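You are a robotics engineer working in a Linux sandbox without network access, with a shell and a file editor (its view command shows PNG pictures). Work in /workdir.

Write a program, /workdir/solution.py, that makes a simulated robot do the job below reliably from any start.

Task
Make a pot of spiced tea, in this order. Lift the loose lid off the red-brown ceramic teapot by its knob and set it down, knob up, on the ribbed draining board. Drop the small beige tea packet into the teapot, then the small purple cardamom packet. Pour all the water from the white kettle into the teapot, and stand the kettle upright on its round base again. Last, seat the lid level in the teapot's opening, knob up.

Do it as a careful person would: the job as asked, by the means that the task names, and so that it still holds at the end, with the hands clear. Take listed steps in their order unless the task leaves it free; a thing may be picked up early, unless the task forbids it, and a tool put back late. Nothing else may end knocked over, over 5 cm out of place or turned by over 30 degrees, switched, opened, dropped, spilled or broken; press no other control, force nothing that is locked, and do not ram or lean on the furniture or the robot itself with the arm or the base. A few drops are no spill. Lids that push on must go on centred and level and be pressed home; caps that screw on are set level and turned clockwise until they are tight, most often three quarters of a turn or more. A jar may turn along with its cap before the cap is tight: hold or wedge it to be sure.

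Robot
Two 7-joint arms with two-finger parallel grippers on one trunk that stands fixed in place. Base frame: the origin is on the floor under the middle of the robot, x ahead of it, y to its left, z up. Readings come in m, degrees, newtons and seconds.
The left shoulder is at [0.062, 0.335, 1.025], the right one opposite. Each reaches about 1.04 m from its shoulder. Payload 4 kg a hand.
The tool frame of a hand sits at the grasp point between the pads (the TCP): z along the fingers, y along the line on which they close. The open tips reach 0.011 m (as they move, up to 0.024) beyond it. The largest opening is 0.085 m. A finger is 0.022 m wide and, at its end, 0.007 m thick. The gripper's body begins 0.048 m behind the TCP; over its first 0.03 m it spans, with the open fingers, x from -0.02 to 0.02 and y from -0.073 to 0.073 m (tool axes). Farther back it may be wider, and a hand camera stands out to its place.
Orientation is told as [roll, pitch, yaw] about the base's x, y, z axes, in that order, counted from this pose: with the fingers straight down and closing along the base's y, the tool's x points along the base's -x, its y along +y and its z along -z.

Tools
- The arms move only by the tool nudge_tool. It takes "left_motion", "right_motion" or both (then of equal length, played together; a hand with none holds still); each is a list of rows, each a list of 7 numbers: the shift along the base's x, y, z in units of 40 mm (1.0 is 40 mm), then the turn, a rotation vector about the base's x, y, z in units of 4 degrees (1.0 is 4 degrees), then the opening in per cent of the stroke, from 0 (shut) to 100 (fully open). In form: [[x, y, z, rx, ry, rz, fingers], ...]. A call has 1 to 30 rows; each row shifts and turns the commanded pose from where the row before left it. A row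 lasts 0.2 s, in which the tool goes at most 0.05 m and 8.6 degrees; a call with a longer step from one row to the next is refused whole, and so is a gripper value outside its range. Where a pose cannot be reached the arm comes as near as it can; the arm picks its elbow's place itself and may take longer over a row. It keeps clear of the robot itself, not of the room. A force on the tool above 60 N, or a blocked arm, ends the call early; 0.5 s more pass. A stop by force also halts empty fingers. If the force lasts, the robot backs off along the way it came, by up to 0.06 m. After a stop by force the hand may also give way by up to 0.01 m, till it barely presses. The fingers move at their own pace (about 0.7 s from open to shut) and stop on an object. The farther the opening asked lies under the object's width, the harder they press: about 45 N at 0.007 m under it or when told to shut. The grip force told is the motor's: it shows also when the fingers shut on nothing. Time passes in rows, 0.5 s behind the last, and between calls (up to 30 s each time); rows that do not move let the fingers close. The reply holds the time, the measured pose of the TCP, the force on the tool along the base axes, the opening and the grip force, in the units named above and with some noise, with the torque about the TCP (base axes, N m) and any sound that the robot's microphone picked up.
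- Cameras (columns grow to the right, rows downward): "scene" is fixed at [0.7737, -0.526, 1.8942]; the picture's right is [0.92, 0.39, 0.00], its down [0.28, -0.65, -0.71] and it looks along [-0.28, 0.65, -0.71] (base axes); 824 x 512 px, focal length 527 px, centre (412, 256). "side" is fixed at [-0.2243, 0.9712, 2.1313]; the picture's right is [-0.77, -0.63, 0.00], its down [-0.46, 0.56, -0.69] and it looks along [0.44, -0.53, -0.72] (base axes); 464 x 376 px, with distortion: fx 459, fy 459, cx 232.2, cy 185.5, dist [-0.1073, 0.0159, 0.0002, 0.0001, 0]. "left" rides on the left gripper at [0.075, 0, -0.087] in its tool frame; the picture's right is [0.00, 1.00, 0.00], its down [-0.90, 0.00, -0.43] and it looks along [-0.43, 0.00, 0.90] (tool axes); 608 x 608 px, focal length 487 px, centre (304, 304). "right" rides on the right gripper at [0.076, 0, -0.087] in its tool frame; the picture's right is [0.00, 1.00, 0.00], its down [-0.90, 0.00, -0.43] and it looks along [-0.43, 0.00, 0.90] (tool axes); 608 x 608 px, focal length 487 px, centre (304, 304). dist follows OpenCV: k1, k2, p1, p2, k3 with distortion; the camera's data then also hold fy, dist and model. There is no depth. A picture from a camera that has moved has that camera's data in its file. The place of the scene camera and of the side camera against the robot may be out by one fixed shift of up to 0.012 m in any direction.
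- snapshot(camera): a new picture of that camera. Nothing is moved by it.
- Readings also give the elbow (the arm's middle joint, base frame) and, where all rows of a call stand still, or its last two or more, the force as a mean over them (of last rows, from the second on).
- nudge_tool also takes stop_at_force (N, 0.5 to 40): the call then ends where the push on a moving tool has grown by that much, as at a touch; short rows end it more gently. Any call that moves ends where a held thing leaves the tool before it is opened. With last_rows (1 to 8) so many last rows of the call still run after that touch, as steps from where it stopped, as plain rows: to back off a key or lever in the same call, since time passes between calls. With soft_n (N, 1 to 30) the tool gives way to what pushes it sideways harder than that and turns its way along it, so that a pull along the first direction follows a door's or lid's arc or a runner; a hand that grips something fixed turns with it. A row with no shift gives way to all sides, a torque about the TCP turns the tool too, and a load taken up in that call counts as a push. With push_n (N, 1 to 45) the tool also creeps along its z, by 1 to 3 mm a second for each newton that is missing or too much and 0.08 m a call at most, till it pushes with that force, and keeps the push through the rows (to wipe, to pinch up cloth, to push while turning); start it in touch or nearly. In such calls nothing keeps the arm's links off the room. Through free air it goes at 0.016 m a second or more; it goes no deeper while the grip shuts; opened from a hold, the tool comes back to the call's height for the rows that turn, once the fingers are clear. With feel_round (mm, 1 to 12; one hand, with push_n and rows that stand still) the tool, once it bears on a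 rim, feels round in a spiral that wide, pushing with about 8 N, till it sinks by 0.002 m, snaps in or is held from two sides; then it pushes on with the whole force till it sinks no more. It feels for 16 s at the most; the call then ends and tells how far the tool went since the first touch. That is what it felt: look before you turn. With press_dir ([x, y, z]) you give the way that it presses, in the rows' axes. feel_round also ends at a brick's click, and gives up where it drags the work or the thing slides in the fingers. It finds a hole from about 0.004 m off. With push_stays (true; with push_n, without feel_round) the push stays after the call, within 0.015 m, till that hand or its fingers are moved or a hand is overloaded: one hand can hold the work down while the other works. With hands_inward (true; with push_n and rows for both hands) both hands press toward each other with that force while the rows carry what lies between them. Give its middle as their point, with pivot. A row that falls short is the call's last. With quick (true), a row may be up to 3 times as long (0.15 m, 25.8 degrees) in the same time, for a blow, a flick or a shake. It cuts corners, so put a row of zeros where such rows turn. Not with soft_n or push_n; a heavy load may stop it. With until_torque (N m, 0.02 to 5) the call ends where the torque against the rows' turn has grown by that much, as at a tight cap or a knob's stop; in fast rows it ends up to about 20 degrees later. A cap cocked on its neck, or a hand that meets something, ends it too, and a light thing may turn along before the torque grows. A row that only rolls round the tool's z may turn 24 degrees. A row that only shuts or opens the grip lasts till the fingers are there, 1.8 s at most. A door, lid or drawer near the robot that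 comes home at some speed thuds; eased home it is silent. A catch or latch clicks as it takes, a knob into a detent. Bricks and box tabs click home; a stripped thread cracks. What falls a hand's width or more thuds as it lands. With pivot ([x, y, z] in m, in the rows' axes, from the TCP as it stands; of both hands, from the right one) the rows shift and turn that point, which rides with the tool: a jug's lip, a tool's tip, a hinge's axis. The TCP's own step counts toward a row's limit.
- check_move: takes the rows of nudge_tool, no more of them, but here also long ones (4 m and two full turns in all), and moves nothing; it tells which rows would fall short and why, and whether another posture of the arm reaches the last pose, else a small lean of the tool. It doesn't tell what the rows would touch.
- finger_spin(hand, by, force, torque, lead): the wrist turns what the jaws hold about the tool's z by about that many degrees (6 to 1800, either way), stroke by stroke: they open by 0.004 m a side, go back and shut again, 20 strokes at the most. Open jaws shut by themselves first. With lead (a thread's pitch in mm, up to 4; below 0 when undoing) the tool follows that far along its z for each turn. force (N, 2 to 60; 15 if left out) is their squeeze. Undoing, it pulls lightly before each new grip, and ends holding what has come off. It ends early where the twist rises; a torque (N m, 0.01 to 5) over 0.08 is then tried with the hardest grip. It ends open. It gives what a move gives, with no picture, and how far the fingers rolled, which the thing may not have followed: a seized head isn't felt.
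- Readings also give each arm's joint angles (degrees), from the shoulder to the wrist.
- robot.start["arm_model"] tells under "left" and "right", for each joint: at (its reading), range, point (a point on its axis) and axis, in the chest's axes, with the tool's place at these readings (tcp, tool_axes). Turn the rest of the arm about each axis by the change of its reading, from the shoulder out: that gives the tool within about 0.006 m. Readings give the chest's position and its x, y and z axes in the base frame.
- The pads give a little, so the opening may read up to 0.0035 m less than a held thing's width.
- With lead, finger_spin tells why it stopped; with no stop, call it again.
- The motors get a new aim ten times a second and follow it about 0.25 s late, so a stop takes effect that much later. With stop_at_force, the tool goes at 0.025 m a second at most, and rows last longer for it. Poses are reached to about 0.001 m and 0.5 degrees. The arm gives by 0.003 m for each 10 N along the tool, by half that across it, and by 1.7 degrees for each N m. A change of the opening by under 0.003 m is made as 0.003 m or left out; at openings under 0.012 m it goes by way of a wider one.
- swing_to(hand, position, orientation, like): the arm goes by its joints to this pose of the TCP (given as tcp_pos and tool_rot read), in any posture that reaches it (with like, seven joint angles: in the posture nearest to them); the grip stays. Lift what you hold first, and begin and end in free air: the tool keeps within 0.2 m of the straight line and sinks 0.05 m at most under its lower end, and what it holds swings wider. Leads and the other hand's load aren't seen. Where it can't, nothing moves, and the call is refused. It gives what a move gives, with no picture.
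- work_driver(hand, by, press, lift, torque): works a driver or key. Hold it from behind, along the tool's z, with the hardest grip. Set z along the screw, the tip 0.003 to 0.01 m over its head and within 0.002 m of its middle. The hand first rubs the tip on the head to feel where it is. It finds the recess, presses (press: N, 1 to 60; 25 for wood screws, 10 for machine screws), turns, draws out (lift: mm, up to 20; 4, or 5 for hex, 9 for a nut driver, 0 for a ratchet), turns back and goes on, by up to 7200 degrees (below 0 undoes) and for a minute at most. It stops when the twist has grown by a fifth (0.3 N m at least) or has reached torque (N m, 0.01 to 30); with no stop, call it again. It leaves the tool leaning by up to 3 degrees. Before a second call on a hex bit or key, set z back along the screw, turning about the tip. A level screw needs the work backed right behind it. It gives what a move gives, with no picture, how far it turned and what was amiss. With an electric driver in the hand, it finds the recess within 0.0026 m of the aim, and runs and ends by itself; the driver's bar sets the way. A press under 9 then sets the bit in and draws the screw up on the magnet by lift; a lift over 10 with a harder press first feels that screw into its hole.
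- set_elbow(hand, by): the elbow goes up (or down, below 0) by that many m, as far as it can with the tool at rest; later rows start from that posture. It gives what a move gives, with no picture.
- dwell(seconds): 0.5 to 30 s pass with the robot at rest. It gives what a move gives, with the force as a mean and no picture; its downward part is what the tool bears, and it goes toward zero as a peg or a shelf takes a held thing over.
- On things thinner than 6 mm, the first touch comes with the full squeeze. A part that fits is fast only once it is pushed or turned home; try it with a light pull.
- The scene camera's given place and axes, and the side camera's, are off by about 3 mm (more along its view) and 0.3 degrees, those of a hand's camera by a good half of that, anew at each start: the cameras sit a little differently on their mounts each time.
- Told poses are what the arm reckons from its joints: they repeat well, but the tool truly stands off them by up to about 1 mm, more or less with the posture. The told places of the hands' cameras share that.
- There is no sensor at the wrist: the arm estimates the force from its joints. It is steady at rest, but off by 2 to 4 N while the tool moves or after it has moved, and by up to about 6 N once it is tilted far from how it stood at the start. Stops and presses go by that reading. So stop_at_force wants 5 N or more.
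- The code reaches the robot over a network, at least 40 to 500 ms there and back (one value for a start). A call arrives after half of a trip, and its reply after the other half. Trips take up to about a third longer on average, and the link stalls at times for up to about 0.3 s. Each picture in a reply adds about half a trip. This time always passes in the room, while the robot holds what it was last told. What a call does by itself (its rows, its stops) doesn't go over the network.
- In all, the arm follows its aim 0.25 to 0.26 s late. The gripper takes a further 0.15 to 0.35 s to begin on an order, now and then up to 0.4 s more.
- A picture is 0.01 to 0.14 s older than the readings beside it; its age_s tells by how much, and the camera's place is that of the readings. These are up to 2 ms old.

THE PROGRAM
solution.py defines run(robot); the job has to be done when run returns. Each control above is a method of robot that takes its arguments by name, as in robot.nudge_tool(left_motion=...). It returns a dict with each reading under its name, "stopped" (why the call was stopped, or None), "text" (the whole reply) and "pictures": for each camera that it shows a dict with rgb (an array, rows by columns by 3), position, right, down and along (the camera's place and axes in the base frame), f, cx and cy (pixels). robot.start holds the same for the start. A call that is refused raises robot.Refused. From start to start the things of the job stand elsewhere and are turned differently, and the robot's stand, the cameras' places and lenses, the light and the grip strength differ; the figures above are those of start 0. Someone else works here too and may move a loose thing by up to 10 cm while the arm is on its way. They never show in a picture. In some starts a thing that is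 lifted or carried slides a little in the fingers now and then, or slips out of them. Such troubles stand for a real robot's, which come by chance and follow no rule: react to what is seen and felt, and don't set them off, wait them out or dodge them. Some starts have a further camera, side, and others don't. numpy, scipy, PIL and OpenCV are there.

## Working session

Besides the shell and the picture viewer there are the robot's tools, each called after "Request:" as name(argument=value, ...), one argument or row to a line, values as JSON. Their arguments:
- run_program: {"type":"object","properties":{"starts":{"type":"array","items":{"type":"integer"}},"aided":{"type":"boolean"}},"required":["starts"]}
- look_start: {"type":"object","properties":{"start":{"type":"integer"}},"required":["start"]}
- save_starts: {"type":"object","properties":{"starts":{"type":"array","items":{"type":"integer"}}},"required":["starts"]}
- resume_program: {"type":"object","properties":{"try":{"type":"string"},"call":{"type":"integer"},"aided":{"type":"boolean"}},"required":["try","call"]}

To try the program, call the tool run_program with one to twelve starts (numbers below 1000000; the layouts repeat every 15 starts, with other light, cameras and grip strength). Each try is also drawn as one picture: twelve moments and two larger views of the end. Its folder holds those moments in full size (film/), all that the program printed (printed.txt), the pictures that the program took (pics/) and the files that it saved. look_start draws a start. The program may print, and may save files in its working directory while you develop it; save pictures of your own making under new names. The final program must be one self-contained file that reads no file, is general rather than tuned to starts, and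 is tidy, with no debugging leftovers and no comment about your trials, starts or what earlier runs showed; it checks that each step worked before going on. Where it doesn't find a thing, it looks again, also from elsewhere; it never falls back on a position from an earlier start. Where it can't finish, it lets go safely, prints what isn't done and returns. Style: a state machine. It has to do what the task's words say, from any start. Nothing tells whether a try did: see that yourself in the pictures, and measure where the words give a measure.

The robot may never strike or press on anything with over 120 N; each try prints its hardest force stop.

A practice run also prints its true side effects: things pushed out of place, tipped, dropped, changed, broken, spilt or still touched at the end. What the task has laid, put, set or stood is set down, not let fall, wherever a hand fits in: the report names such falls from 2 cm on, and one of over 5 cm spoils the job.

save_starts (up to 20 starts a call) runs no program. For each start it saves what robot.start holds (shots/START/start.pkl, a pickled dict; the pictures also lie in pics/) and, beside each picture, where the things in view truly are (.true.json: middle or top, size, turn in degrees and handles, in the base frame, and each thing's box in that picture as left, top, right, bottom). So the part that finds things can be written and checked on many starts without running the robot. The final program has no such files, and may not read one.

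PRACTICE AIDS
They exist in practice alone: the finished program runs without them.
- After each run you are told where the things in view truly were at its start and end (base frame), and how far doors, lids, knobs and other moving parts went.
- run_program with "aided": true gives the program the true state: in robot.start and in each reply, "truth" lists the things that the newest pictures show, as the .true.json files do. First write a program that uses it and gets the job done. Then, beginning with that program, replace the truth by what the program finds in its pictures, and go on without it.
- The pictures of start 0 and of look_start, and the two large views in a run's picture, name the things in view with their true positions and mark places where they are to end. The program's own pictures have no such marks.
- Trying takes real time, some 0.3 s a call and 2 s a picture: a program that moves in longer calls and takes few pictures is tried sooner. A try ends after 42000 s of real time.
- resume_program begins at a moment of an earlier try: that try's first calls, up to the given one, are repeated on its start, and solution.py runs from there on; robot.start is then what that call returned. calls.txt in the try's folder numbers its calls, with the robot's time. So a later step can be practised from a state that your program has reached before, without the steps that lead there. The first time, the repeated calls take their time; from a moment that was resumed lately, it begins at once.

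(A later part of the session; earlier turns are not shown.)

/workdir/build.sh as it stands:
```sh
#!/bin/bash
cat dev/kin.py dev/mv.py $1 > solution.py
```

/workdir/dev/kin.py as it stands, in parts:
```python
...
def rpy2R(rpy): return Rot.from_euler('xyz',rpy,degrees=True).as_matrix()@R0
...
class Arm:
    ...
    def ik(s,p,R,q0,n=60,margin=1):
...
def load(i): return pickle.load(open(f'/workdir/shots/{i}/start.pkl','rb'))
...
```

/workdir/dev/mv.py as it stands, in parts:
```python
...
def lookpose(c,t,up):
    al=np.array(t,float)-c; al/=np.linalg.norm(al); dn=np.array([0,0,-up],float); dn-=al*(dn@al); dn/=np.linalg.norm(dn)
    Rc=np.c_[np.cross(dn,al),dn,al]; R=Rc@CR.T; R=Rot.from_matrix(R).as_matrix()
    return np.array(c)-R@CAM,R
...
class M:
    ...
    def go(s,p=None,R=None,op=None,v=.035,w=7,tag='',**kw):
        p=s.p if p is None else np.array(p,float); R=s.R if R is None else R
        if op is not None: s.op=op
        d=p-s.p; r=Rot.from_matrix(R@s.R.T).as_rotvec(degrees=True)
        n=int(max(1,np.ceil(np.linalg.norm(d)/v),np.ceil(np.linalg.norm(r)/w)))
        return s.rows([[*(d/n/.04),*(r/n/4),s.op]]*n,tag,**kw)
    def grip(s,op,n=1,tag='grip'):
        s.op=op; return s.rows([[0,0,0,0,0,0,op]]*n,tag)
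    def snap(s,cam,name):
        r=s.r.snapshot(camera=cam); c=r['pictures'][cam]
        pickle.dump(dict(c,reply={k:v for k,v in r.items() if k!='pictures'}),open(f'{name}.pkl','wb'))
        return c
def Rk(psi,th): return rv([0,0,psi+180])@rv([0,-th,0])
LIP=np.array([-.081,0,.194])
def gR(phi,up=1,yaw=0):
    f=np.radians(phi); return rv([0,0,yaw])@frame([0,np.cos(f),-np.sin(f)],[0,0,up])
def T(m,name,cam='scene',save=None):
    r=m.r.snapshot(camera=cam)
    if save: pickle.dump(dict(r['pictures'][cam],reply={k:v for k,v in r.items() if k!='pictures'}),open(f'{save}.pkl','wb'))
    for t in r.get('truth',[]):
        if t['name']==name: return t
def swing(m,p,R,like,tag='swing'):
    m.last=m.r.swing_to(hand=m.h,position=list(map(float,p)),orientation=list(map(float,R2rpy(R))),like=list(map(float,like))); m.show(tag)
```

View /workdir/v/m.png

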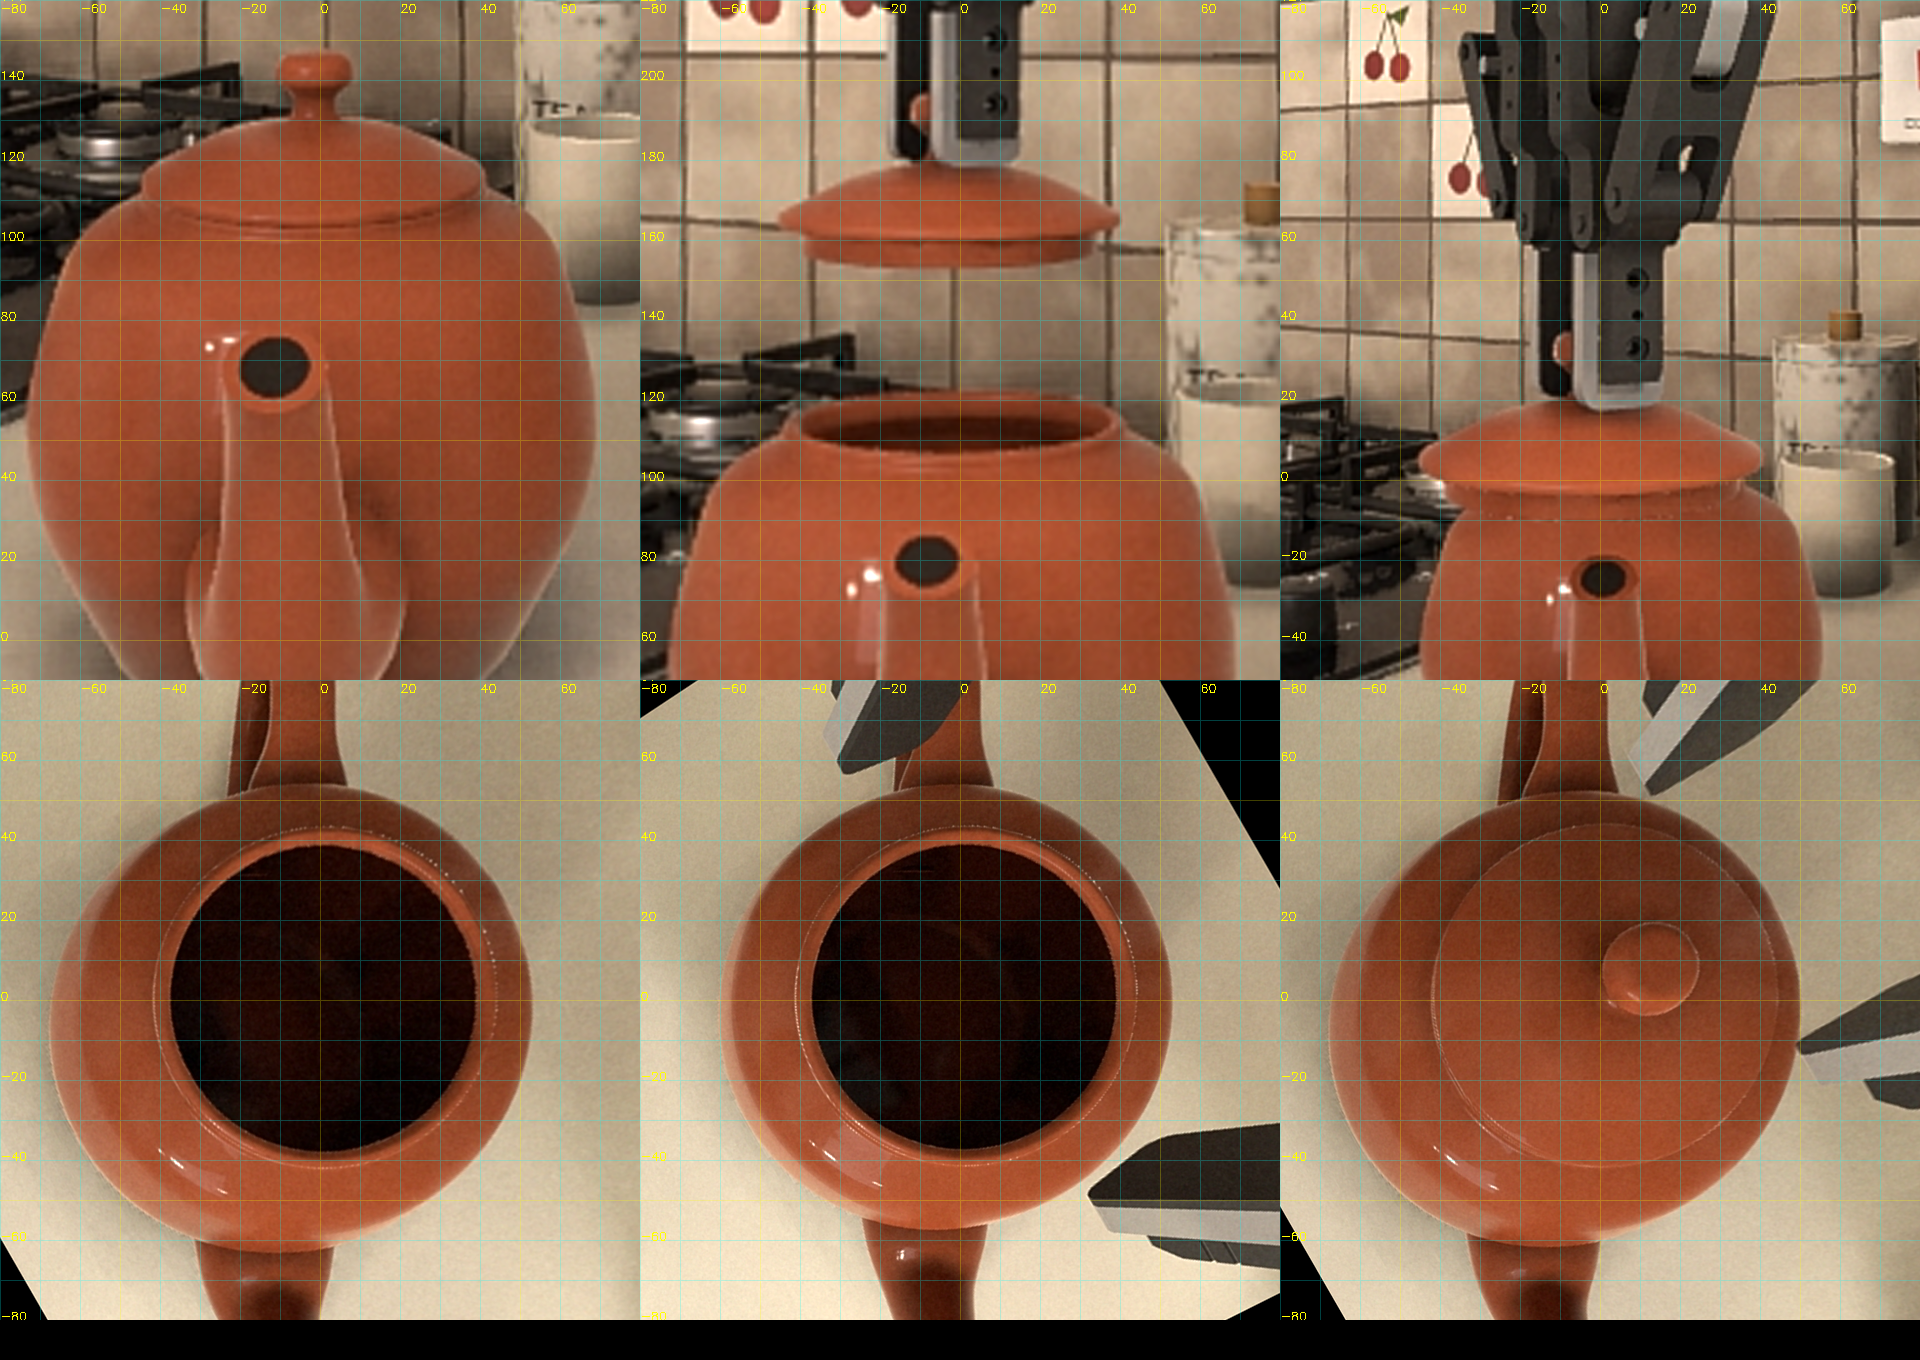

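```bash
cd /workdir; cat > t3.py <<'E'
import sys; sys.path.insert(0,'dev')
from kin import *
exec(open('dev/mv.py').read())
from scipy.spatial.transform import Slerp
s=load(0);A=Arm(s)
G=np.array([.123,0,.135])
a=np.radians(np.arange(0,360,20))
KP=np.vstack([np.c_[r*np.cos(a),r*np.sin(a),z+0*a] for z,r in ((0,.078),(.05,.075),(.1,.069),(.15,.064),(.196,.058))]+[[LIP,(-.015,0,.231),(.065,-.112,.022),(.137,0,.06),(.12,0,.04)]])
def boxd(P,lo,hi): return np.linalg.norm(np.maximum(np.maximum(lo-P,P-hi),0),axis=1).min()
def poses(psi,tp,o,phi):
    O=np.array([.674+o[0],.651+o[1],.926]);out=[]
    def kp(ps,th,lip): R=Rk(ps,th); return lip-R@LIP,R
    out=[(O,Rk(120,0)),(O+[0,0,.04],Rk(120,0)),(O+[-.1,-.08,.14],Rk(120,0))]
    d=np.array([np.cos(np.radians(psi)),np.sin(np.radians(psi)),0])
    for th,h,b in ((15,.23,.04),(30,.17,.03),(45,.10,.02),(60,.04,.015),(75,.025,.015),(90,.02,.012),(110,.03,.008)):
        out.append(kp(psi,th,np.array([*tp,1.029+h])-b*d))
    return out
for phi in (15,30,45):
 for tp,o in (((.35,.43),(0,0)),((.375,.36),(.05,0)),((.42,.354),(.1,-.05)),((.396,.494),(0,0)),((.49,.495),(.1,0))):
  print('phi',phi,tp,o)
  for psi in range(90,241,15):
    ps=poses(psi,tp,o,phi);q=np.array([-10,28,1,98,-77,-17,66.]);Q=[];E=0;ct=9
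    for k,((p0,R0_),(p1,R1)) in enumerate(zip(ps,ps[1:])):
        sl=Slerp([0,1],Rot.from_matrix([R0_,R1]))
        for t in np.linspace(0,1,12 if k==2 else 4):
            R=sl(t).as_matrix();p=p0+(p1-p0)*t
            q,e=A.ik(p+R@G,R@gR(phi),q,30,margin=4);Q.append(q);E=max(E,e)
            if k>2: ct=min(ct,boxd(p+KP@R.T-[*o,0],np.array([.575,.305,0]),np.array([.83,.43,1.09])))
    Q=np.array(Q)
    print('   psi',psi,'E %.3f'%E,'toaster %.3f'%ct,'min',Q.min(0).round(0),'max',Q.max(0).round(0),'jump',np.abs(np.diff(Q,axis=0)).max().round(0))
E
python3 t3.py
```

```text
phi 15 (0.35, 0.43) (0, 0)
   psi 90 E 0.027 toaster 0.151 min [ -18.  -87.  -31.  106. -171.  -85.   20.] max [ 96.  33.  27. 141. -36. -10. 109.] jump 59.0
   psi 105 E 0.025 toaster 0.108 min [ -18.  -60.  -42.  106. -109.  -60. -166.] max [ 21.  33.  29. 141.  82.   9.  65.] jump 37.0
   psi 120 E 0.033 toaster 0.056 min [ -31.  -50.  -38.  106. -102.  -81. -171.] max [ 21.  33.   8. 141.  69.  -4.  61.] jump 42.0
   psi 135 E 0.025 toaster 0.005 min [ -32.  -46.  -33.  100. -100.  -91.  -42.] max [ 24.  33. -10. 141. -36. -22.  61.] jump 37.0
   psi 150 E 0.008 toaster 0.000 min [ -30.  -36.  -45.   87. -100.  -97.  -49.] max [ 24.  33. -10. 139. -36. -35.  61.] jump 54.0
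   psi 165 E 0.000 toaster 0.001 min [ -18.   -3.  -20.   74. -101. -108.  -60.] max [ 30.  33. -10. 133. -36. -35.  61.] jump 12.0
   psi 180 E 0.000 toaster 0.000 min [ -18.    6.  -13.   60. -106. -112.  -60.] max [ 68.  36.  26. 124. -36. -35.  63.] jump 25.0
   psi 195 E 0.000 toaster 0.000 min [ -18.    7.  -13.   46. -113. -112.  -56.] max [ 64.  44.  35. 114. -36. -35.  70.] jump 15.0
   psi 210 E 0.000 toaster 0.029 min [ -18.    7.  -13.   31. -136. -111.  -39.] max [ 75.  54.  74. 114. -36. -35.  82.] jump 30.0
   psi 225 E 0.016 toaster 0.082 min [ -18.    7.  -13.   28. -163. -113.    3.] max [ 60.  75. 114. 114. -36. -35.  90.] jump 31.0
   psi 240 E 0.035 toaster 0.126 min [ -18.    7.  -13.   29. -167. -112.   10.] max [ 47.  79. 118. 114. -36. -35.  92.] jump 45.0
phi 15 (0.375, 0.36) (0.05, 0)
   psi 90 E 0.023 toaster 0.189 min [-111.  -47.  -44.   96. -111. -112. -169.] max [ 21.  37.  -5. 141.  93.  -1.  68.] jump 79.0
   psi 105 E 0.032 toaster 0.155 min [ -28.  -47.  -41.   96. -101.  -78. -171.] max [ 30.  37.  11. 141.  71.  -7.  62.] jump 38.0
   psi 120 E 0.032 toaster 0.112 min [-27. -49. -39.  96. -99. -89. -83.] max [ 35.  37.  -6. 140. -40.  -3.  62.] jump 52.0
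   psi 135 E 0.008 toaster 0.061 min [-20. -37. -44.  87. -99. -96. -51.] max [ 36.  37.  -6. 140. -41. -33.  62.] jump 54.0
   psi 150 E 0.000 toaster 0.010 min [ -15.   -4.  -21.   74. -100. -106.  -59.] max [ 41.  37.  -6. 133. -41. -33.  63.] jump 10.0
   psi 165 E 0.000 toaster 0.000 min [ -15.    6.  -11.   60. -104. -113.  -60.] max [ 66.  37.  10. 124. -41. -33.  64.] jump 22.0
   psi 180 E 0.000 toaster 0.001 min [ -15.   13.  -10.   44. -110. -113.  -57.] max [ 72.  45.  28. 113. -41. -33.  70.] jump 11.0
   psi 195 E 0.000 toaster 0.000 min [ -15.   13.  -10.   27. -129. -113.  -47.] max [ 79.  54.  54. 106. -41. -33.  82.] jump 33.0
   psi 210 E 0.016 toaster 0.006 min [ -15.   13.  -10.   22. -171. -113.   13.] max [ 71.  82. 123. 106. -41. -33.  91.] jump 46.0
   psi 225 E 0.039 toaster 0.027 min [ -15.   13.  -10.   23. -166. -112.    7.] max [ 62.  77. 115. 106. -41. -33.  92.] jump 43.0
   psi 240 E 0.059 toaster 0.089 min [ -15.   13.  -10.   27. -166. -113.   11.] max [ 50.  78. 115. 106. -41. -33.  93.] jump 46.0
phi 15 (0.42, 0.354) (0.1, -0.05)
   psi 90 E 0.019 toaster 0.187 min [-124.  -46.  -37.   87. -102. -113. -170.] max [ 30.  41.  -4. 140.  82. -12.  66.] jump 81.0
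   psi 105 E 0.029 toaster 0.144 min [ -57.  -45.  -32.   87.  -98.  -73. -169.] max [ 35.  41.  -1. 141.  65. -19.  66.] jump 55.0
   psi 120 E 0.027 toaster 0.095 min [ -48.  -45.  -40.   87.  -97.  -84. -169.] max [ 38.  41.  -4. 139.  41. -13.  66.] jump 67.0
   psi 135 E 0.000 toaster 0.039 min [ -5. -13. -16.  81. -99. -91. -58.] max [ 38.  41.  -4. 140. -53. -34.  66.] jump 8.0
   psi 150 E 0.000 toaster 0.008 min [  -5.    0.  -12.   65. -101. -101.  -59.] max [ 42.  41.  -4. 130. -53. -34.  67.] jump 8.0
   psi 165 E 0.000 toaster 0.001 min [  -5.   10.   -7.   47. -103. -110.  -59.] max [ 46.  43.  -3. 119. -53. -34.  71.] jump 8.0
   psi 180 E 0.000 toaster 0.001 min [  -5.   19.   -6.   23. -106. -112.  -55.] max [ 58.  55.  18. 107. -53. -34.  82.] jump 12.0
   psi 195 E 0.032 toaster 0.001 min [  -5.   20.   -6.   16. -171. -108.    8.] max [ 78.  78. 119.  97. -53. -34.  93.] jump 61.0
   psi 210 E 0.072 toaster 0.019 min [  -5.   20.   -6.   16. -171. -113.    8.] max [ 67.  79. 117.  97. -53. -34.  92.] jump 50.0
   psi 225 E 0.112 toaster 0.066 min [  -5.   20.   -6.   20. -170. -113.    9.] max [ 56.  78. 115.  97. -53. -34.  94.] jump 44.0
   psi 240 E 0.176 toaster 0.129 min [  -5.   20.   -6.    7. -171. -113.   18.] max [ 42.  81. 122.  97. -53. -34.  97.] jump 62.0
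phi 15 (0.396, 0.494) (0, 0)
   psi 90 E 0.018 toaster 0.102 min [ -18.  -70.  -14.  106. -171.  -43.   29.] max [ 46.  33.  53. 141. -36.  -1. 127.] jump 19.0
   psi 105 E 0.017 toaster 0.047 min [-144.  -46.  -46.  106. -104. -113. -164.] max [ 13.  33.  -6. 141.  83.  -9.  67.] jump 80.0
   psi 120 E 0.021 toaster 0.000 min [-102.  -45.  -33.  106.  -98.  -73. -171.] max [ 12.  33.  -9. 140.  73. -20.  61.] jump 58.0
   psi 135 E 0.024 toaster 0.000 min [ -79.  -42.  -35.  101.  -97.  -78. -170.] max [ 16.  33. -10. 141.  53. -23.  61.] jump 62.0
   psi 150 E 0.007 toaster 0.000 min [-63. -37. -42.  87. -98. -86. -86.] max [ 16.  33. -10. 140. -36. -25.  61.] jump 72.0
   psi 165 E 0.000 toaster 0.000 min [ -18.   -4.  -13.   71. -100.  -93.  -59.] max [ 16.  33. -10. 134. -36. -35.  63.] jump 12.0
   psi 180 E 0.000 toaster 0.000 min [ -18.    6.  -13.   53. -102. -105.  -59.] max [ 21.  40.  -5. 123. -36. -35.  69.] jump 12.0
   psi 195 E 0.000 toaster 0.026 min [ -18.    7.  -13.   30. -103. -113.  -57.] max [ 23.  51.   0. 114. -36. -35.  79.] jump 13.0
   psi 210 E 0.019 toaster 0.075 min [ -18.    7.  -13.   14. -120. -112.  -49.] max [ 42.  60.  35. 114. -36. -35.  85.] jump 21.0
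   psi 225 E 0.042 toaster 0.110 min [ -18.    7.  -13.   18. -170. -111.    6.] max [ 49.  77. 116. 114. -36. -35.  92.] jump 52.0
   psi 240 E 0.075 toaster 0.129 min [ -18.    7.  -13.   19. -163. -110.    1.] max [ 39.  73. 106. 114. -36. -35.  91.] jump 40.0
phi 15 (0.49, 0.495) (0.1, 0)
   psi 90 E 0.000 toaster 0.108 min [-11. -65. -13.  86. -94. -34.  -4.] max [ 66.  42.  62. 141. -41.  -3.  71.] jump 14.0
   psi 105 E 0.000 toaster 0.053 min [-11. -47. -18.  86. -90. -40. -71.] max [ 53.  42.  61. 139.   2. -25.  63.] jump 14.0
   psi 120 E 0.000 toaster 0.003 min [ -11.  -17.  -16.   86.  -93.  -58. -114.] max [ 19.  42.  30. 141.  15. -30.  63.] jump 20.0
   psi 135 E 0.000 toaster 0.000 min [-11. -12. -10.  86. -96. -70. -79.] max [ 21.  42.   7. 140. -37. -30.  65.] jump 10.0
   psi 150 E 0.000 toaster 0.000 min [ -11.   -3.   -7.   69. -100.  -79.  -65.] max [ 21.  42.  -0. 133. -47. -30.  67.] jump 9.0
   psi 165 E 0.000 toaster 0.000 min [ -11.    7.   -7.   46. -104.  -89.  -59.] max [ 23.  44.   4. 123. -47. -30.  75.] jump 9.0
   psi 180 E 0.006 toaster 0.000 min [ -11.   19.   -7.    9. -158.  -98.  -10.] max [ 72.  65. 112. 111. -47. -29.  96.] jump 32.0
   psi 195 E 0.045 toaster 0.027 min [ -11.   19.   -7.   13. -170.  -99.    2.] max [ 61.  73. 113.  98. -47. -30.  96.] jump 51.0
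   psi 210 E 0.076 toaster 0.077 min [ -11.   19.   -7.   10. -170. -107.   -1.] max [ 51.  73. 108.  98. -47. -30.  98.] jump 61.0
   psi 225 E 0.105 toaster 0.114 min [ -11.   19.   -7.   16. -170. -110.    2.] max [ 39.  74. 106.  98. -47. -30.  99.] jump 70.0
   psi 240 E 0.140 toaster 0.134 min [ -11.   19.   -7.   15. -171. -112.    9.] max [ 25.  76. 111.  98. -47. -30.  98.] jump 70.0
phi 30 (0.35, 0.43) (0, 0)
   psi 90 E 0.000 toaster 0.151 min [ -10.  -82.  -22.   94. -171.  -43.   66.] max [ 52.  28.  47. 139. -77. -16. 128.] jump 8.0
   psi 105 E 0.011 toaster 0.108 min [ -10.  -72.  -34.   94. -171.  -50.   66.] max [ 39.  28.  43. 141. -77.  -3. 109.] jump 13.0
   psi 120 E 0.034 toaster 0.056 min [-121.  -47.  -36.   94. -123.  -68.   12.] max [ 11.  28.   2. 141. -77. 112. 109.] jump 38.0
   psi 135 E 0.058 toaster 0.005 min [ -40.  -50.  -28.   92. -120.  -81. -171.] max [ 18.  28.   6. 139.  69.  -2. 109.] jump 56.0
   psi 150 E 0.050 toaster 0.000 min [ -45.  -45.  -39.   81. -120.  -89.  -48.] max [ 20.  28.   2. 139. -68. -16. 109.] jump 60.0
   psi 165 E 0.024 toaster 0.001 min [ -37.  -32.  -54.   69. -120.  -95.  -52.] max [ 25.  28.   2. 138. -77. -16. 109.] jump 62.0
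   psi 180 E 0.000 toaster 0.000 min [ -10.    0.  -15.   56. -120. -112.  -64.] max [ 35.  31.   2. 136. -77. -16. 109.] jump 9.0
   psi 195 E 0.000 toaster 0.000 min [ -10.    6.  -10.   42. -120. -113.  -62.] max [ 66.  39.  27. 126. -77. -16. 109.] jump 16.0
   psi 210 E 0.000 toaster 0.029 min [ -10.    6.  -10.   27. -140. -113.  -54.] max [ 74.  48.  51. 116. -77. -16. 109.] jump 30.0
   psi 225 E 0.017 toaster 0.082 min [ -10.    6.  -10.   24. -164. -113.   -7.] max [ 74.  72. 110. 105. -77. -16. 109.] jump 45.0
   psi 240 E 0.036 toaster 0.126 min [ -10.    6.  -10.   27. -169. -113.    4.] max [ 60.  78. 114. 100. -77. -16. 109.] jump 31.0
phi 30 (0.375, 0.36) (0.05, 0)
   psi 90 E 0.009 toaster 0.189 min [ -12.  -72.  -37.   84. -171.  -44.   82.] max [ 55.  33.  45. 141. -94.  -2. 115.] jump 7.0
   psi 105 E 0.030 toaster 0.155 min [-112.  -47.  -45.   84. -129.  -63.   14.] max [ 13.  33.   3. 141. -90. 113. 110.] jump 47.0
   psi 120 E 0.057 toaster 0.112 min [ -34.  -47.  -35.   84. -120.  -80. -171.] max [ 25.  33.  10. 139.  72.  -9. 110.] jump 60.0
   psi 135 E 0.051 toaster 0.061 min [ -38.  -52.  -38.   81. -120.  -89. -171.] max [ 30.  33.   3. 139.  47.  -5. 110.] jump 55.0
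   psi 150 E 0.025 toaster 0.010 min [ -26.  -33.  -52.   68. -120.  -96.  -53.] max [ 33.  33.   3. 138. -87. -16. 110.] jump 58.0
   psi 165 E 0.000 toaster 0.000 min [ -12.    0.  -18.   55. -120. -110.  -63.] max [ 44.  33.   3. 136. -94. -16. 110.] jump 9.0
   psi 180 E 0.000 toaster 0.001 min [ -12.    9.  -12.   40. -120. -113.  -62.] max [ 70.  40.  17. 126. -94. -16. 110.] jump 24.0
   psi 195 E 0.000 toaster 0.000 min [ -12.   13.  -12.   23. -148. -112.  -47.] max [101.  50.  78. 116. -94. -16. 110.] jump 42.0
   psi 210 E 0.022 toaster 0.006 min [ -12.   13.  -12.   22. -170. -111.    3.] max [ 84.  79. 118. 105. -94. -16. 110.] jump 67.0
   psi 225 E 0.044 toaster 0.027 min [ -12.   13.  -12.   23. -170. -110.    5.] max [ 73.  80. 116.  94. -94. -16. 110.] jump 66.0
   psi 240 E 0.055 toaster 0.089 min [ -12.   13.  -12.   21. -165. -113.    2.] max [ 63.  76. 108.  92. -94. -16. 110.] jump 32.0
phi 30 (0.42, 0.354) (0.1, -0.05)
   psi 90 E 0.002 toaster 0.187 min [  -6.  -67.  -32.   74. -167.  -43.   93.] max [  63.   39.   52.  141. -105.    7.  109.] jump 7.0
   psi 105 E 0.025 toaster 0.144 min [-124.  -44.  -39.   74. -121. -112. -169.] max [ 40.  39.  13. 141.  78. -10. 107.] jump 110.0
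   psi 120 E 0.045 toaster 0.095 min [ -66.  -43.  -30.   74. -119.  -76. -169.] max [ 32.  39.  -0. 141.  64. -24. 107.] jump 84.0
   psi 135 E 0.043 toaster 0.039 min [ -52.  -47.  -42.   74. -119.  -85. -159.] max [ 34.  39.  -0. 139.  29. -16. 107.] jump 74.0
   psi 150 E 0.010 toaster 0.008 min [ -35.  -27.  -60.   59. -119.  -92.  -67.] max [ 38.  39.  -0. 139. -77. -24. 107.] jump 74.0
   psi 165 E 0.000 toaster 0.001 min [  -6.    4.  -11.   42. -119. -104.  -63.] max [ 48.  39.  -0. 133. -89. -24. 107.] jump 9.0
   psi 180 E 0.000 toaster 0.001 min [  -6.   13.  -11.   16. -119. -112.  -61.] max [ 52.  52.   5. 121. -97. -24. 107.] jump 13.0
   psi 195 E 0.032 toaster 0.001 min [  -6.   20.  -11.   15. -169. -110.   -4.] max [  91.   74.  115.  110. -105.  -24.  107.] jump 44.0
   psi 210 E 0.088 toaster 0.019 min [  -6.   20.  -11.    6. -170. -111.   -6.] max [  81.   73.  108.   97. -105.  -24.  107.] jump 55.0
   psi 225 E 0.126 toaster 0.066 min [  -6.   20.  -11.   11. -170. -112.    2.] max [  68.   77.  109.   85. -105.  -24.  107.] jump 45.0
   psi 240 E 0.171 toaster 0.129 min [  -6.   20.  -11.   20. -170. -113.    7.] max [  57.   78.  110.   83. -105.  -24.  107.] jump 60.0
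phi 30 (0.396, 0.494) (0, 0)
   psi 90 E 0.000 toaster 0.102 min [ -10.  -83.  -12.   94. -171.  -36.   66.] max [ 59.  28.  55. 135. -77. -16. 143.] jump 8.0
   psi 105 E 0.000 toaster 0.047 min [ -10.  -74.  -21.   94. -166.  -38.   66.] max [ 48.  28.  54. 138. -77.   0. 115.] jump 8.0
   psi 120 E 0.004 toaster 0.000 min [-157.  -35.  -58.   94. -126.  -54.   22.] max [  5.  28.   9. 141. -77. 113. 109.] jump 58.0
   psi 135 E 0.037 toaster 0.000 min [-113.  -43.  -29.   92. -120.  -86. -171.] max [ 13.  28.   9. 140.  71. -16. 109.] jump 103.0
   psi 150 E 0.041 toaster 0.000 min [ -87.  -44.  -35.   79. -120.  -79. -171.] max [ 14.  28.   2. 141.  52. -16. 109.] jump 98.0
   psi 165 E 0.027 toaster 0.000 min [ -67.  -36.  -52.   65. -120.  -87.  -78.] max [ 13.  28.   2. 139. -56. -16. 109.] jump 80.0
   psi 180 E 0.000 toaster 0.000 min [ -10.   -1.  -10.   47. -120.  -97.  -63.] max [ 24.  36.   2. 137. -77. -16. 109.] jump 9.0
   psi 195 E 0.000 toaster 0.026 min [ -10.    6.  -10.   24. -120. -107.  -62.] max [ 30.  48.   6. 126. -77. -16. 109.] jump 13.0
   psi 210 E 0.019 toaster 0.075 min [ -10.    6.  -10.    7. -166. -112.  -12.] max [ 73.  70. 113. 115. -77. -16. 109.] jump 53.0
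   psi 225 E 0.050 toaster 0.110 min [ -10.    6.  -10.    9. -170. -112.  -17.] max [ 64.  65. 101. 102. -77. -16. 109.] jump 60.0
   psi 240 E 0.077 toaster 0.129 min [ -10.    6.  -10.   17. -162. -112.  -12.] max [ 52.  66.  97. 100. -77. -16. 109.] jump 37.0
phi 30 (0.49, 0.495) (0.1, 0)
   psi 90 E 0.000 toaster 0.108 min [ -16.  -79.  -21.   72. -171.  -36.   97.] max [  71.   39.   62.  129. -107.   -7.  152.] jump 11.0
   psi 105 E 0.000 toaster 0.053 min [ -13.  -67.  -23.   72. -171.  -36.   97.] max [  64.   39.   64.  132. -107.   10.  126.] jump 12.0
   psi 120 E 0.000 toaster 0.003 min [ -13.  -47.  -21.   72. -120.  -52.  -73.] max [ 56.  39.  66. 140.   9. -11. 112.] jump 34.0
   psi 135 E 0.008 toaster 0.000 min [-123.  -29.  -56.   72. -120.  -77. -163.] max [ 14.  39.  21. 141.  43. -20. 112.] jump 67.0
   psi 150 E 0.009 toaster 0.000 min [ -93.  -28.  -59.   61. -120.  -77. -133.] max [ 16.  39.   5. 140.   2. -20. 112.] jump 99.0
   psi 165 E 0.000 toaster 0.000 min [ -13.    0.  -13.   37. -120.  -88.  -70.] max [ 19.  41.   5. 136. -61. -20. 112.] jump 11.0
   psi 180 E 0.013 toaster 0.000 min [ -13.   20.  -13.    6. -171. -100.    8.] max [  73.   69.  120.  126. -107.    0.  112.] jump 47.0
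   psi 195 E 0.048 toaster 0.027 min [ -13.   20.  -13.    7. -170. -102.   -5.] max [  69.   72.  114.  113. -107.  -20.  112.] jump 55.0
   psi 210 E 0.076 toaster 0.077 min [ -13.   20.  -13.    6. -170. -106.   -9.] max [  62.   72.  107.   98. -107.  -20.  112.] jump 36.0
   psi 225 E 0.105 toaster 0.114 min [ -13.   20.  -13.    6. -171. -111.   -6.] max [  51.   73.  103.   83. -107.  -20.  112.] jump 57.0
   psi 240 E 0.134 toaster 0.134 min [ -13.   20.  -13.   14. -171. -112.   -1.] max [  39.   74.  102.   83. -107.  -20.  112.] jump 58.0
phi 45 (0.35, 0.43) (0, 0)
   psi 90 E 0.000 toaster 0.151 min [ -34.  -92.  -34.   77. -171.  -59.  120.] max [  65.   31.   48.  130. -132.  -32.  152.] jump 15.0
   psi 105 E 0.000 toaster 0.108 min [ -29.  -85.  -35.   77. -171.  -57.  118.] max [  53.   31.   48.  136. -132.  -14.  142.] jump 9.0
   psi 120 E 0.022 toaster 0.056 min [ -28.  -75.  -47.   77. -171.  -64.  105.] max [  41.   31.   44.  140. -132.   -1.  136.] jump 9.0
   psi 135 E 0.060 toaster 0.005 min [ -28.  -62.  -41.   77. -170.  -78.   70.] max [  23.   31.   33.  139. -132.    6.  136.] jump 13.0
   psi 150 E 0.072 toaster 0.000 min [ -55.  -50.  -32.   72. -144.  -87. -170.] max [  5.  31.   6. 139.  72.  -7. 136.] jump 74.0
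   psi 165 E 0.065 toaster 0.001 min [ -56.  -56.  -37.   62. -144.  -95. -171.] max [  7.  31. -21. 138.  45.  -2. 136.] jump 48.0
   psi 180 E 0.029 toaster 0.000 min [ -39.  -29.  -60.   50. -144. -102.  -56.] max [ 10.  31. -17. 140. -86. -33. 136.] jump 49.0
   psi 195 E 0.000 toaster 0.000 min [ -28.    1.  -30.   37. -144. -112.  -66.] max [ 68.  35.  20. 139. -94. -33. 136.] jump 46.0
   psi 210 E 0.000 toaster 0.029 min [ -28.    9.  -30.   24. -151. -113.  -62.] max [  72.   43.   41.  129. -101.  -33.  136.] jump 39.0
   psi 225 E 0.016 toaster 0.082 min [ -28.   12.  -30.   24. -170. -112.  -17.] max [  85.   70.  110.  118. -124.  -33.  136.] jump 62.0
   psi 240 E 0.031 toaster 0.126 min [ -28.   12.  -30.   23. -164. -113.  -24.] max [  75.   59.   93.  107. -123.  -33.  136.] jump 53.0
phi 45 (0.375, 0.36) (0.05, 0)
   psi 90 E 0.000 toaster 0.189 min [ -28.  -86.  -37.   65. -171.  -56.  119.] max [  69.   38.   50.  135. -133.  -15.  146.] jump 16.0
   psi 105 E 0.014 toaster 0.155 min [ -24.  -75.  -52.   65. -171.  -61.  109.] max [  58.   38.   47.  141. -133.    1.  136.] jump 10.0
   psi 120 E 0.058 toaster 0.112 min [ -24.  -62.  -45.   65. -170.  -77.   79.] max [  41.   38.   36.  138. -132.    7.  136.] jump 10.0
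   psi 135 E 0.072 toaster 0.061 min [-116.  -47.  -35.   65. -140.  -87.   -6.] max [ 16.  38.  -6. 139. -95. 111. 136.] jump 31.0
   psi 150 E 0.067 toaster 0.010 min [ -45.  -54.  -37.   61. -140.  -94. -166.] max [ 19.  38. -22. 138.  42.  -6. 136.] jump 51.0
   psi 165 E 0.030 toaster 0.000 min [ -28.  -30.  -58.   49. -140. -101.  -57.] max [ 21.  38. -18. 140. -82. -39. 136.] jump 49.0
   psi 180 E 0.000 toaster 0.001 min [ -24.    1.  -29.   35. -140. -113.  -66.] max [ 51.  38. -11. 139. -92. -39. 136.] jump 17.0
   psi 195 E 0.000 toaster 0.000 min [ -24.   19.  -29.   20. -162. -113.  -54.] max [ 116.   45.   86.  130. -105.  -39.  136.] jump 52.0
   psi 210 E 0.031 toaster 0.006 min [ -24.   19.  -29.   20. -170. -113.  -17.] max [  98.   69.  110.  118. -123.  -39.  136.] jump 58.0
   psi 225 E 0.068 toaster 0.027 min [ -24.   19.  -29.   20. -171. -112.  -10.] max [  87.   72.  107.  107. -123.  -39.  136.] jump 55.0
   psi 240 E 0.053 toaster 0.089 min [ -24.   19.  -29.   23. -168. -110.   -7.] max [  76.   71.  101.   96. -124.  -39.  136.] jump 58.0
phi 45 (0.42, 0.354) (0.1, -0.05)
   psi 90 E 0.000 toaster 0.187 min [ -15.  -83.  -37.   53. -171.  -60.  123.] max [  76.   43.   54.  132. -132.  -10.  139.] jump 13.0
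   psi 105 E 0.012 toaster 0.144 min [ -15.  -71.  -42.   53. -171.  -63.  105.] max [  66.   43.   53.  140. -132.    9.  135.] jump 12.0
   psi 120 E 0.037 toaster 0.095 min [-122.  -42.  -42.   53. -149.  -75.   14.] max [  16.   43.   10.  141. -104.  110.  135.] jump 104.0
   psi 135 E 0.064 toaster 0.039 min [ -75.  -42.  -33.   53. -137.  -85. -170.] max [ 22.  43.   1. 140.  64. -21. 135.] jump 113.0
   psi 150 E 0.056 toaster 0.008 min [ -55.  -48.  -43.   51. -137.  -93. -141.] max [ 24.  43. -14. 139.  14. -17. 135.] jump 72.0
   psi 165 E 0.014 toaster 0.001 min [ -36.  -17.  -71.   34. -137. -102.  -68.] max [ 29.  43. -10. 141. -75. -45. 135.] jump 51.0
   psi 180 E 0.002 toaster 0.001 min [ -15.    5.  -25.    9. -153. -113.  -65.] max [ 86.  49.  44. 136. -87. -45. 135.] jump 35.0
   psi 195 E 0.049 toaster 0.001 min [ -15.   26.  -25.   15. -163. -106.  -50.] max [ 106.   49.   92.  124. -108.  -45.  135.] jump 45.0
   psi 210 E 0.095 toaster 0.019 min [ -15.   26.  -25.    8. -164. -108.  -35.] max [  94.   53.   90.  112. -124.  -45.  135.] jump 45.0
   psi 225 E 0.131 toaster 0.066 min [ -15.   26.  -25.   14. -165. -108.  -18.] max [  82.   65.   95.   99. -125.  -45.  135.] jump 45.0
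   psi 240 E 0.171 toaster 0.129 min [ -15.   26.  -25.   10. -169. -109.   -4.] max [  70.   73.  101.   87. -125.  -45.  135.] jump 29.0
phi 45 (0.396, 0.494) (0, 0)
   psi 90 E 0.000 toaster 0.102 min [ -36.  -93.  -34.   77. -171.  -55.  127.] max [  70.   31.   53.  122. -132.  -33.  155.] jump 25.0
   psi 105 E 0.000 toaster 0.047 min [ -32.  -87.  -34.   77. -171.  -52.  126.] max [  60.   31.   55.  128. -132.  -20.  148.] jump 14.0
   psi 120 E 0.000 toaster 0.000 min [ -28.  -77.  -39.   77. -171.  -56.  117.] max [  50.   31.   56.  137. -132.    2.  136.] jump 14.0
   psi 135 E 0.031 toaster 0.000 min [ -28.  -62.  -35.   77. -171.  -69.   95.] max [  40.   31.   52.  140. -132.   16.  136.] jump 10.0
   psi 150 E 0.051 toaster 0.000 min [-136.  -41.  -35.   69. -144. -103. -171.] max [ 16.  31.  21. 141.  69.  -8. 136.] jump 126.0
   psi 165 E 0.056 toaster 0.000 min [ -89.  -44.  -37.   56. -144.  -89. -170.] max [  1.  31.  -7. 141.  48. -33. 136.] jump 103.0
   psi 180 E 0.034 toaster 0.000 min [ -69.  -31.  -57.   39. -144.  -98.  -77.] max [  1.  34. -12. 140. -54. -33. 136.] jump 69.0
   psi 195 E 0.000 toaster 0.026 min [ -28.    2.  -30.   13. -144. -110.  -66.] max [ 13.  47.  -7. 139. -81. -33. 136.] jump 17.0
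   psi 210 E 0.025 toaster 0.075 min [ -28.   12.  -30.   17. -170. -106.  -22.] max [  78.   73.  120.  129. -123.  -18.  136.] jump 40.0
   psi 225 E 0.049 toaster 0.110 min [ -28.   12.  -30.   20. -164. -106.  -37.] max [  75.   56.   96.  116. -122.  -33.  136.] jump 30.0
   psi 240 E 0.067 toaster 0.129 min [ -28.   12.  -30.   12. -171. -113.  -16.] max [  63.   68.  101.  103. -115.  -33.  136.] jump 63.0
phi 45 (0.49, 0.495) (0.1, 0)
   psi 90 E 0.000 toaster 0.108 min [-106.    3. -137.   51. -170.  -58.  135.] max [ -19.   89.  -24.  112. -133.  -31.  156.] jump 54.0
   psi 105 E 0.000 toaster 0.053 min [ -28.  -83.  -39.   51. -171.  -58.  133.] max [  73.   45.   63.  121. -133.  -12.  141.] jump 30.0
   psi 120 E 0.000 toaster 0.003 min [ -21.  -71.  -34.   51. -171.  -59.  112.] max [  66.   45.   65.  132. -133.   14.  140.] jump 32.0
   psi 135 E 0.009 toaster 0.000 min [ -21.  -51.  -29.   51. -170.  -71.   68.] max [  61.   45.   74.  140. -133.   53.  140.] jump 46.0
   psi 150 E 0.028 toaster 0.000 min [-123.  -27.  -61.   48. -138.  -82. -157.] max [  6.  45.  15. 139.  39. -18. 140.] jump 113.0
   psi 165 E 0.016 toaster 0.000 min [ -94.  -22.  -69.   22. -138.  -95. -116.] max [  7.  45.  -2. 141. -12. -37. 140.] jump 76.0
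   psi 180 E 0.027 toaster 0.000 min [ -21.   27.  -29.   16. -170.  -95.    5.] max [  73.   66.  125.  139. -127.   32.  140.] jump 50.0
   psi 195 E 0.052 toaster 0.027 min [ -21.   27.  -29.    7. -171. -103.  -14.] max [  71.   75.  121.  128. -127.    4.  140.] jump 32.0
   psi 210 E 0.076 toaster 0.077 min [ -21.   27.  -29.    8. -170. -105.  -21.] max [  69.   72.  110.  115. -127.  -26.  140.] jump 27.0
   psi 225 E 0.096 toaster 0.114 min [ -21.   27.  -29.    8. -170. -106.  -18.] max [  62.   69.  101.  100. -126.  -45.  140.] jump 50.0
   psi 240 E 0.119 toaster 0.134 min [ -21.   27.  -29.   11. -169. -106.  -13.] max [  52.   69.   94.   84. -127.  -45.  140.] jump 48.0
```

```bash
cd /workdir; cat > t4.py <<'E'
import numpy as np
z,u,v=np.meshgrid(np.arange(.006,.194,.002),np.arange(-.08,.08,.002),np.arange(-.08,.08,.002),indexing='ij')
r=np.interp(z,[0,.02,.196],[.074,.075,.055]);m=u*u+v*v<r*r
z=z[m];u=u[m];print(m.sum()*8e-3)
for th in range(40,105,5):
    t=np.radians(th);h=z*np.cos(t)+u*np.sin(t)
    lim=max(.194*np.cos(t)-.079*np.sin(t),.17*np.cos(t)-.058*np.sin(t))
    print(th,round((h<lim).sum()*8e-3),round((h<.194*np.cos(t)-.079*np.sin(t)).sum()*8e-3),end=' | ')
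E
python3 t4.py
cat > e4.py <<'E'
def run(robot):
    m=M(robot);A=Arm(load(0));r=M(robot,'right')
    G=np.array([.123,0,.135]);O=np.array([.674,.651,.926]);g=gR(30)
    R=Rk(120,0)@g;p=O+Rk(120,0)@G
    q,e=A.ik(p-R[:,2]*.10,R,[-30,35,-40,100,100,35,-90]);print(q,e)
    m.go((.42,.35,1.25),rpy2R((0,-20,90)),op=60)
    swing(m,p-R[:,2]*.10,R,q)
    m.go(p+R[:,2]*.004,R,v=.02,tag='in')
    m.grip(0,3)
    def K(o,Rr,**kw): m.go(o+Rr@(G+g[:,2]*.004),Rr@g,**kw)
    K(O+[0,0,.04],Rk(120,0),v=.01,tag='lift');m.snap('left','h0')
    K(O+[-.1,-.08,.14],Rk(120,0),v=.02,tag='out')
    psi=80;d=np.array([np.cos(np.radians(psi)),np.sin(np.radians(psi)),0]);tp=np.array([.396,.494,1.029])
    def at(th,h,b): R=Rk(psi,th); return tp+[0,0,h]-b*d-R@LIP,R
    for th,h,b in ((15,.23,.04),(30,.17,.03),(45,.115,.02),(55,.08,.015),(60,.068,.015)):
        K(*at(th,h,b),v=.02,w=3,tag=f'th{th}')
    print(T(m,'kettle'))
    pp,RR=lookpose((.15,.12,1.12),(.396,.47,1.05),-1)
    r.last=m.last;r.go((.25,-.2,1.2),rpy2R((0,0,0)));r.go(pp,RR,tag='obs');r.snap('right','o60');m.snap('side','sd60');m.snap('scene','sc60');m.snap('left','h60')
E
./build.sh e4.py
```

```text
2588.352
40 1841 1841 | 45 1663 1663 | 50 1450 1436 | 55 1239 1161 | 60 1023 888 | 65 821 644 | 70 637 428 | 75 468 250 | 80 317 112 | 85 187 23 | 90 70 0 | 95 8 0 | 100 0 0 | 
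```

Request:
resume_program(
  try="runs/004_start0",
  call=43,
  aided=true,
)

```text
start 0: the program ran to its end; ended at 96 s after 19 calls; force stops 0; side effects: kettle tipped; kettle is still touched; picture: runs/005_start0/film.png
truly, at the start (base frame, m): teapot lid middle [0.396, 0.494, 1.039], turned 90.0 degrees; draining board top [0.5, 0.085, 0.918], turned 0.0 degrees; assam packet middle [0.426, 0.003, 0.925], turned 58.0 degrees; teapot middle [0.396, 0.49, 0.969], turned 90.0 degrees; cardamom packet middle [0.372, 0.168, 0.925], turned -114.0 degrees; kettle middle [0.69, 0.623, 1.024], turned -60.0 degrees; tap spout middle [0.636, -0.211, 1.179], turned to 0.0 degrees (shut 0.0, open 72.0); cold tap middle [0.713, -0.285, 0.966], turned to 0.0 degrees (shut 0.0, open 80.0); hot tap middle [0.713, -0.155, 0.966], turned to 0.0 degrees (shut 0.0, open 80.0); sink plug middle [0.68, -0.11, 0.933], turned 0.0 degrees
truly, at the end (base frame, m): teapot lid middle [0.531, 0.099, 0.938], turned 90.0 degrees; draining board top [0.5, 0.085, 0.918], turned 0.0 degrees; assam packet middle [0.426, 0.003, 0.925], turned 58.0 degrees; teapot middle [0.396, 0.49, 0.969], turned 90.0 degrees; cardamom packet middle [0.372, 0.168, 0.925], turned -114.0 degrees; kettle middle [0.37, 0.343, 1.145], turned -102.0 degrees; kettle base top [0.674, 0.651, 0.927], turned 0.0 degrees; kettle switch middle [0.262, 0.284, 1.121], turned to -0.0 degrees (shut 0.0, open 14.0); kettle lid middle [0.388, 0.441, 1.177], turned to -0.0 degrees (shut 0.0, open 82.0); corner cupboard drawer middle [0.417, 0.205, 0.796], slid to 0.0 (shut 0.0, open 0.39); toaster lever middle [0.705, 0.339, 1.032], slid to -0.0 (shut 0.0, open 0.068); toaster middle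 [0.705, 0.367, 0.995], turned 0.0 degrees
truly, parts that move: tap spout turns from 0 (shut) to 72 (open) degrees: 0 at the start, 0 to 0 on the way, 0 at the end; cold tap turns from 0 (shut) to 80 (open) degrees: 0 at the start, 0 to 0 on the way, 0 at the end; hot tap turns from 0 (shut) to 80 (open) degrees: 0 at the start, 0 to 0 on the way, 0 at the end; corner cupboard drawer slides from 0 (shut) to 390 (open) mm: 0 at the start, 0 to 0 on the way, 0 at the end; toaster cancel button slides from 0 (shut) to 2 (open) mm: -0 at the start, -0 to -0 on the way, -0 at the end; toaster lever slides from 0 (shut) to 68 (open) mm: -0 at the start, -0 to -0 on the way, -0 at the end; toaster browning dial turns from 0 (shut) to 250 (open) degrees: 100 at the start, 100 to 100 on the way, 100 at the end; kettle switch turns from 0 (shut) to 14 (open) degrees: 0 at the start, 0 to 0 on the way, -0 at the end
t 56.6 p [0.4205, 0.3499, 1.2492] [0.2, -20.1, 90.0] F [-0.9, -1.9, 0.6] T [0.34, 0.0, -0.06] w 0.0512 0.1 q [148.2, -15.0, 118.0, 62.6, 34.5, 117.0, 73.6] stop None [] []
swing t 67.1 p [0.6605, 0.5008, 1.1107] [-0.1, 60.1, -150.3] F [-1.3, -3.5, 0.7] T [0.2, 0.01, 0.19] w 0.0512 0.0 q [-36.4, 18.6, -39.3, 106.8, 95.0, 32.8, -101.2] stop None [] []
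in t 69.2 p [0.7388, 0.5467, 1.0591] [-0.2, 59.9, -149.8] F [0.2, -2.4, 0.5] T [0.03, 0.25, 0.26] w 0.0512 0.1 q [-34.1, 33.3, -36.4, 96.2, 104.8, 34.4, -103.5] stop None [] []
grip t 71.1 p [0.7391, 0.5472, 1.0589] [1.7, 59.7, -148.4] F [0.8, -1.4, -0.4] T [-0.54, -0.35, 0.07] w 0.0244 43.9 q [-34.7, 33.2, -36.6, 96.2, 104.8, 33.4, -103.9] stop None [] []
lift t 73.6 p [0.7383, 0.5465, 1.0992] [-0.8, 60.1, -150.8] F [-0.6, -1.5, -10.8] T [-1.08, -0.6, -0.07] w 0.0241 43.4 q [-34.8, 30.0, -37.1, 92.9, 94.6, 33.2, -92.6] stop None [] []
out t 76.5 p [0.6379, 0.4651, 1.1993] [-1.2, 59.9, -150.9] F [-0.1, -1.4, -11.3] T [-1.09, -0.62, -0.03] w 0.0241 44.0 q [-38.0, 9.7, -44.3, 99.0, 68.2, 37.7, -76.0] stop None [] []
th15 t 81.5 p [0.3542, 0.2456, 1.2535] [28.4, 56.4, -165.8] F [1.3, -3.7, -11.8] T [-0.88, 0.02, 0.33] w 0.0241 44.3 q [9.9, -40.3, 2.2, 119.6, -13.0, 41.2, -1.2] stop None [] []
th30 t 83.2 p [0.358, 0.2591, 1.2486] [48.7, 49.3, -149.1] F [0.4, -3.2, -12.3] T [-0.79, 0.04, 0.19] w 0.0241 43.8 q [17.4, -41.6, 13.5, 123.4, -20.2, 37.8, -0.5] stop None [] []
th45 t 85.9 p [0.3639, 0.2895, 1.2437] [64.1, 37.5, -138.8] F [0.5, -4.5, -11.6] T [-0.52, 0.06, 0.45] w 0.0228 44.9 q [28.4, -44.4, 30.4, 126.1, -27.1, 36.6, 2.5] stop None [] []
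th55 t 87.5 p [0.3685, 0.3137, 1.2405] [70.3, 30.0, -135.3] F [2.5, -3.4, -10.2] T [-0.35, 0.01, -0.03] w 0.0224 44.7 q [34.1, -46.6, 40.2, 126.7, -29.9, 37.0, 3.8] stop None [] []
th60 t 88.7 p [0.3697, 0.3268, 1.2436] [73.7, 25.6, -133.9] F [2.0, -2.9, -11.8] T [-0.23, -0.02, -0.14] w 0.0224 44.7 q [36.9, -48.2, 45.1, 126.1, -31.3, 38.1, 3.7] stop None [] []
{'name': 'kettle', 'centre': [0.371, 0.346, 1.147], 'size': [0.219, 0.156, 0.196], 'yaw': -102.0, 'tilt': 57, 'foot_top_z': [1.0, 1.293], 'handles': [[0.363, 0.308, 1.233]]}
 t 91.2 p [0.2501, -0.2004, 1.199] [0.0, -0.1, 0.1] F [0.8, 0.7, 1.0] T [-0.04, 0.14, -0.19] w 0.0851 0.1 q [-69.6, 18.9, -129.4, 86.5, 15.2, 105.1, 122.7] stop None [] []
obs t 94.8 p [0.2161, 0.2136, 1.1318] [0.3, -54.7, 54.8] F [3.0, 0.8, 1.2] T [-0.13, 0.17, 0.17] w 0.0851 0.0 q [-61.9, -9.3, -140.8, 106.9, 47.3, 21.8, 115.3] stop None [] []
```

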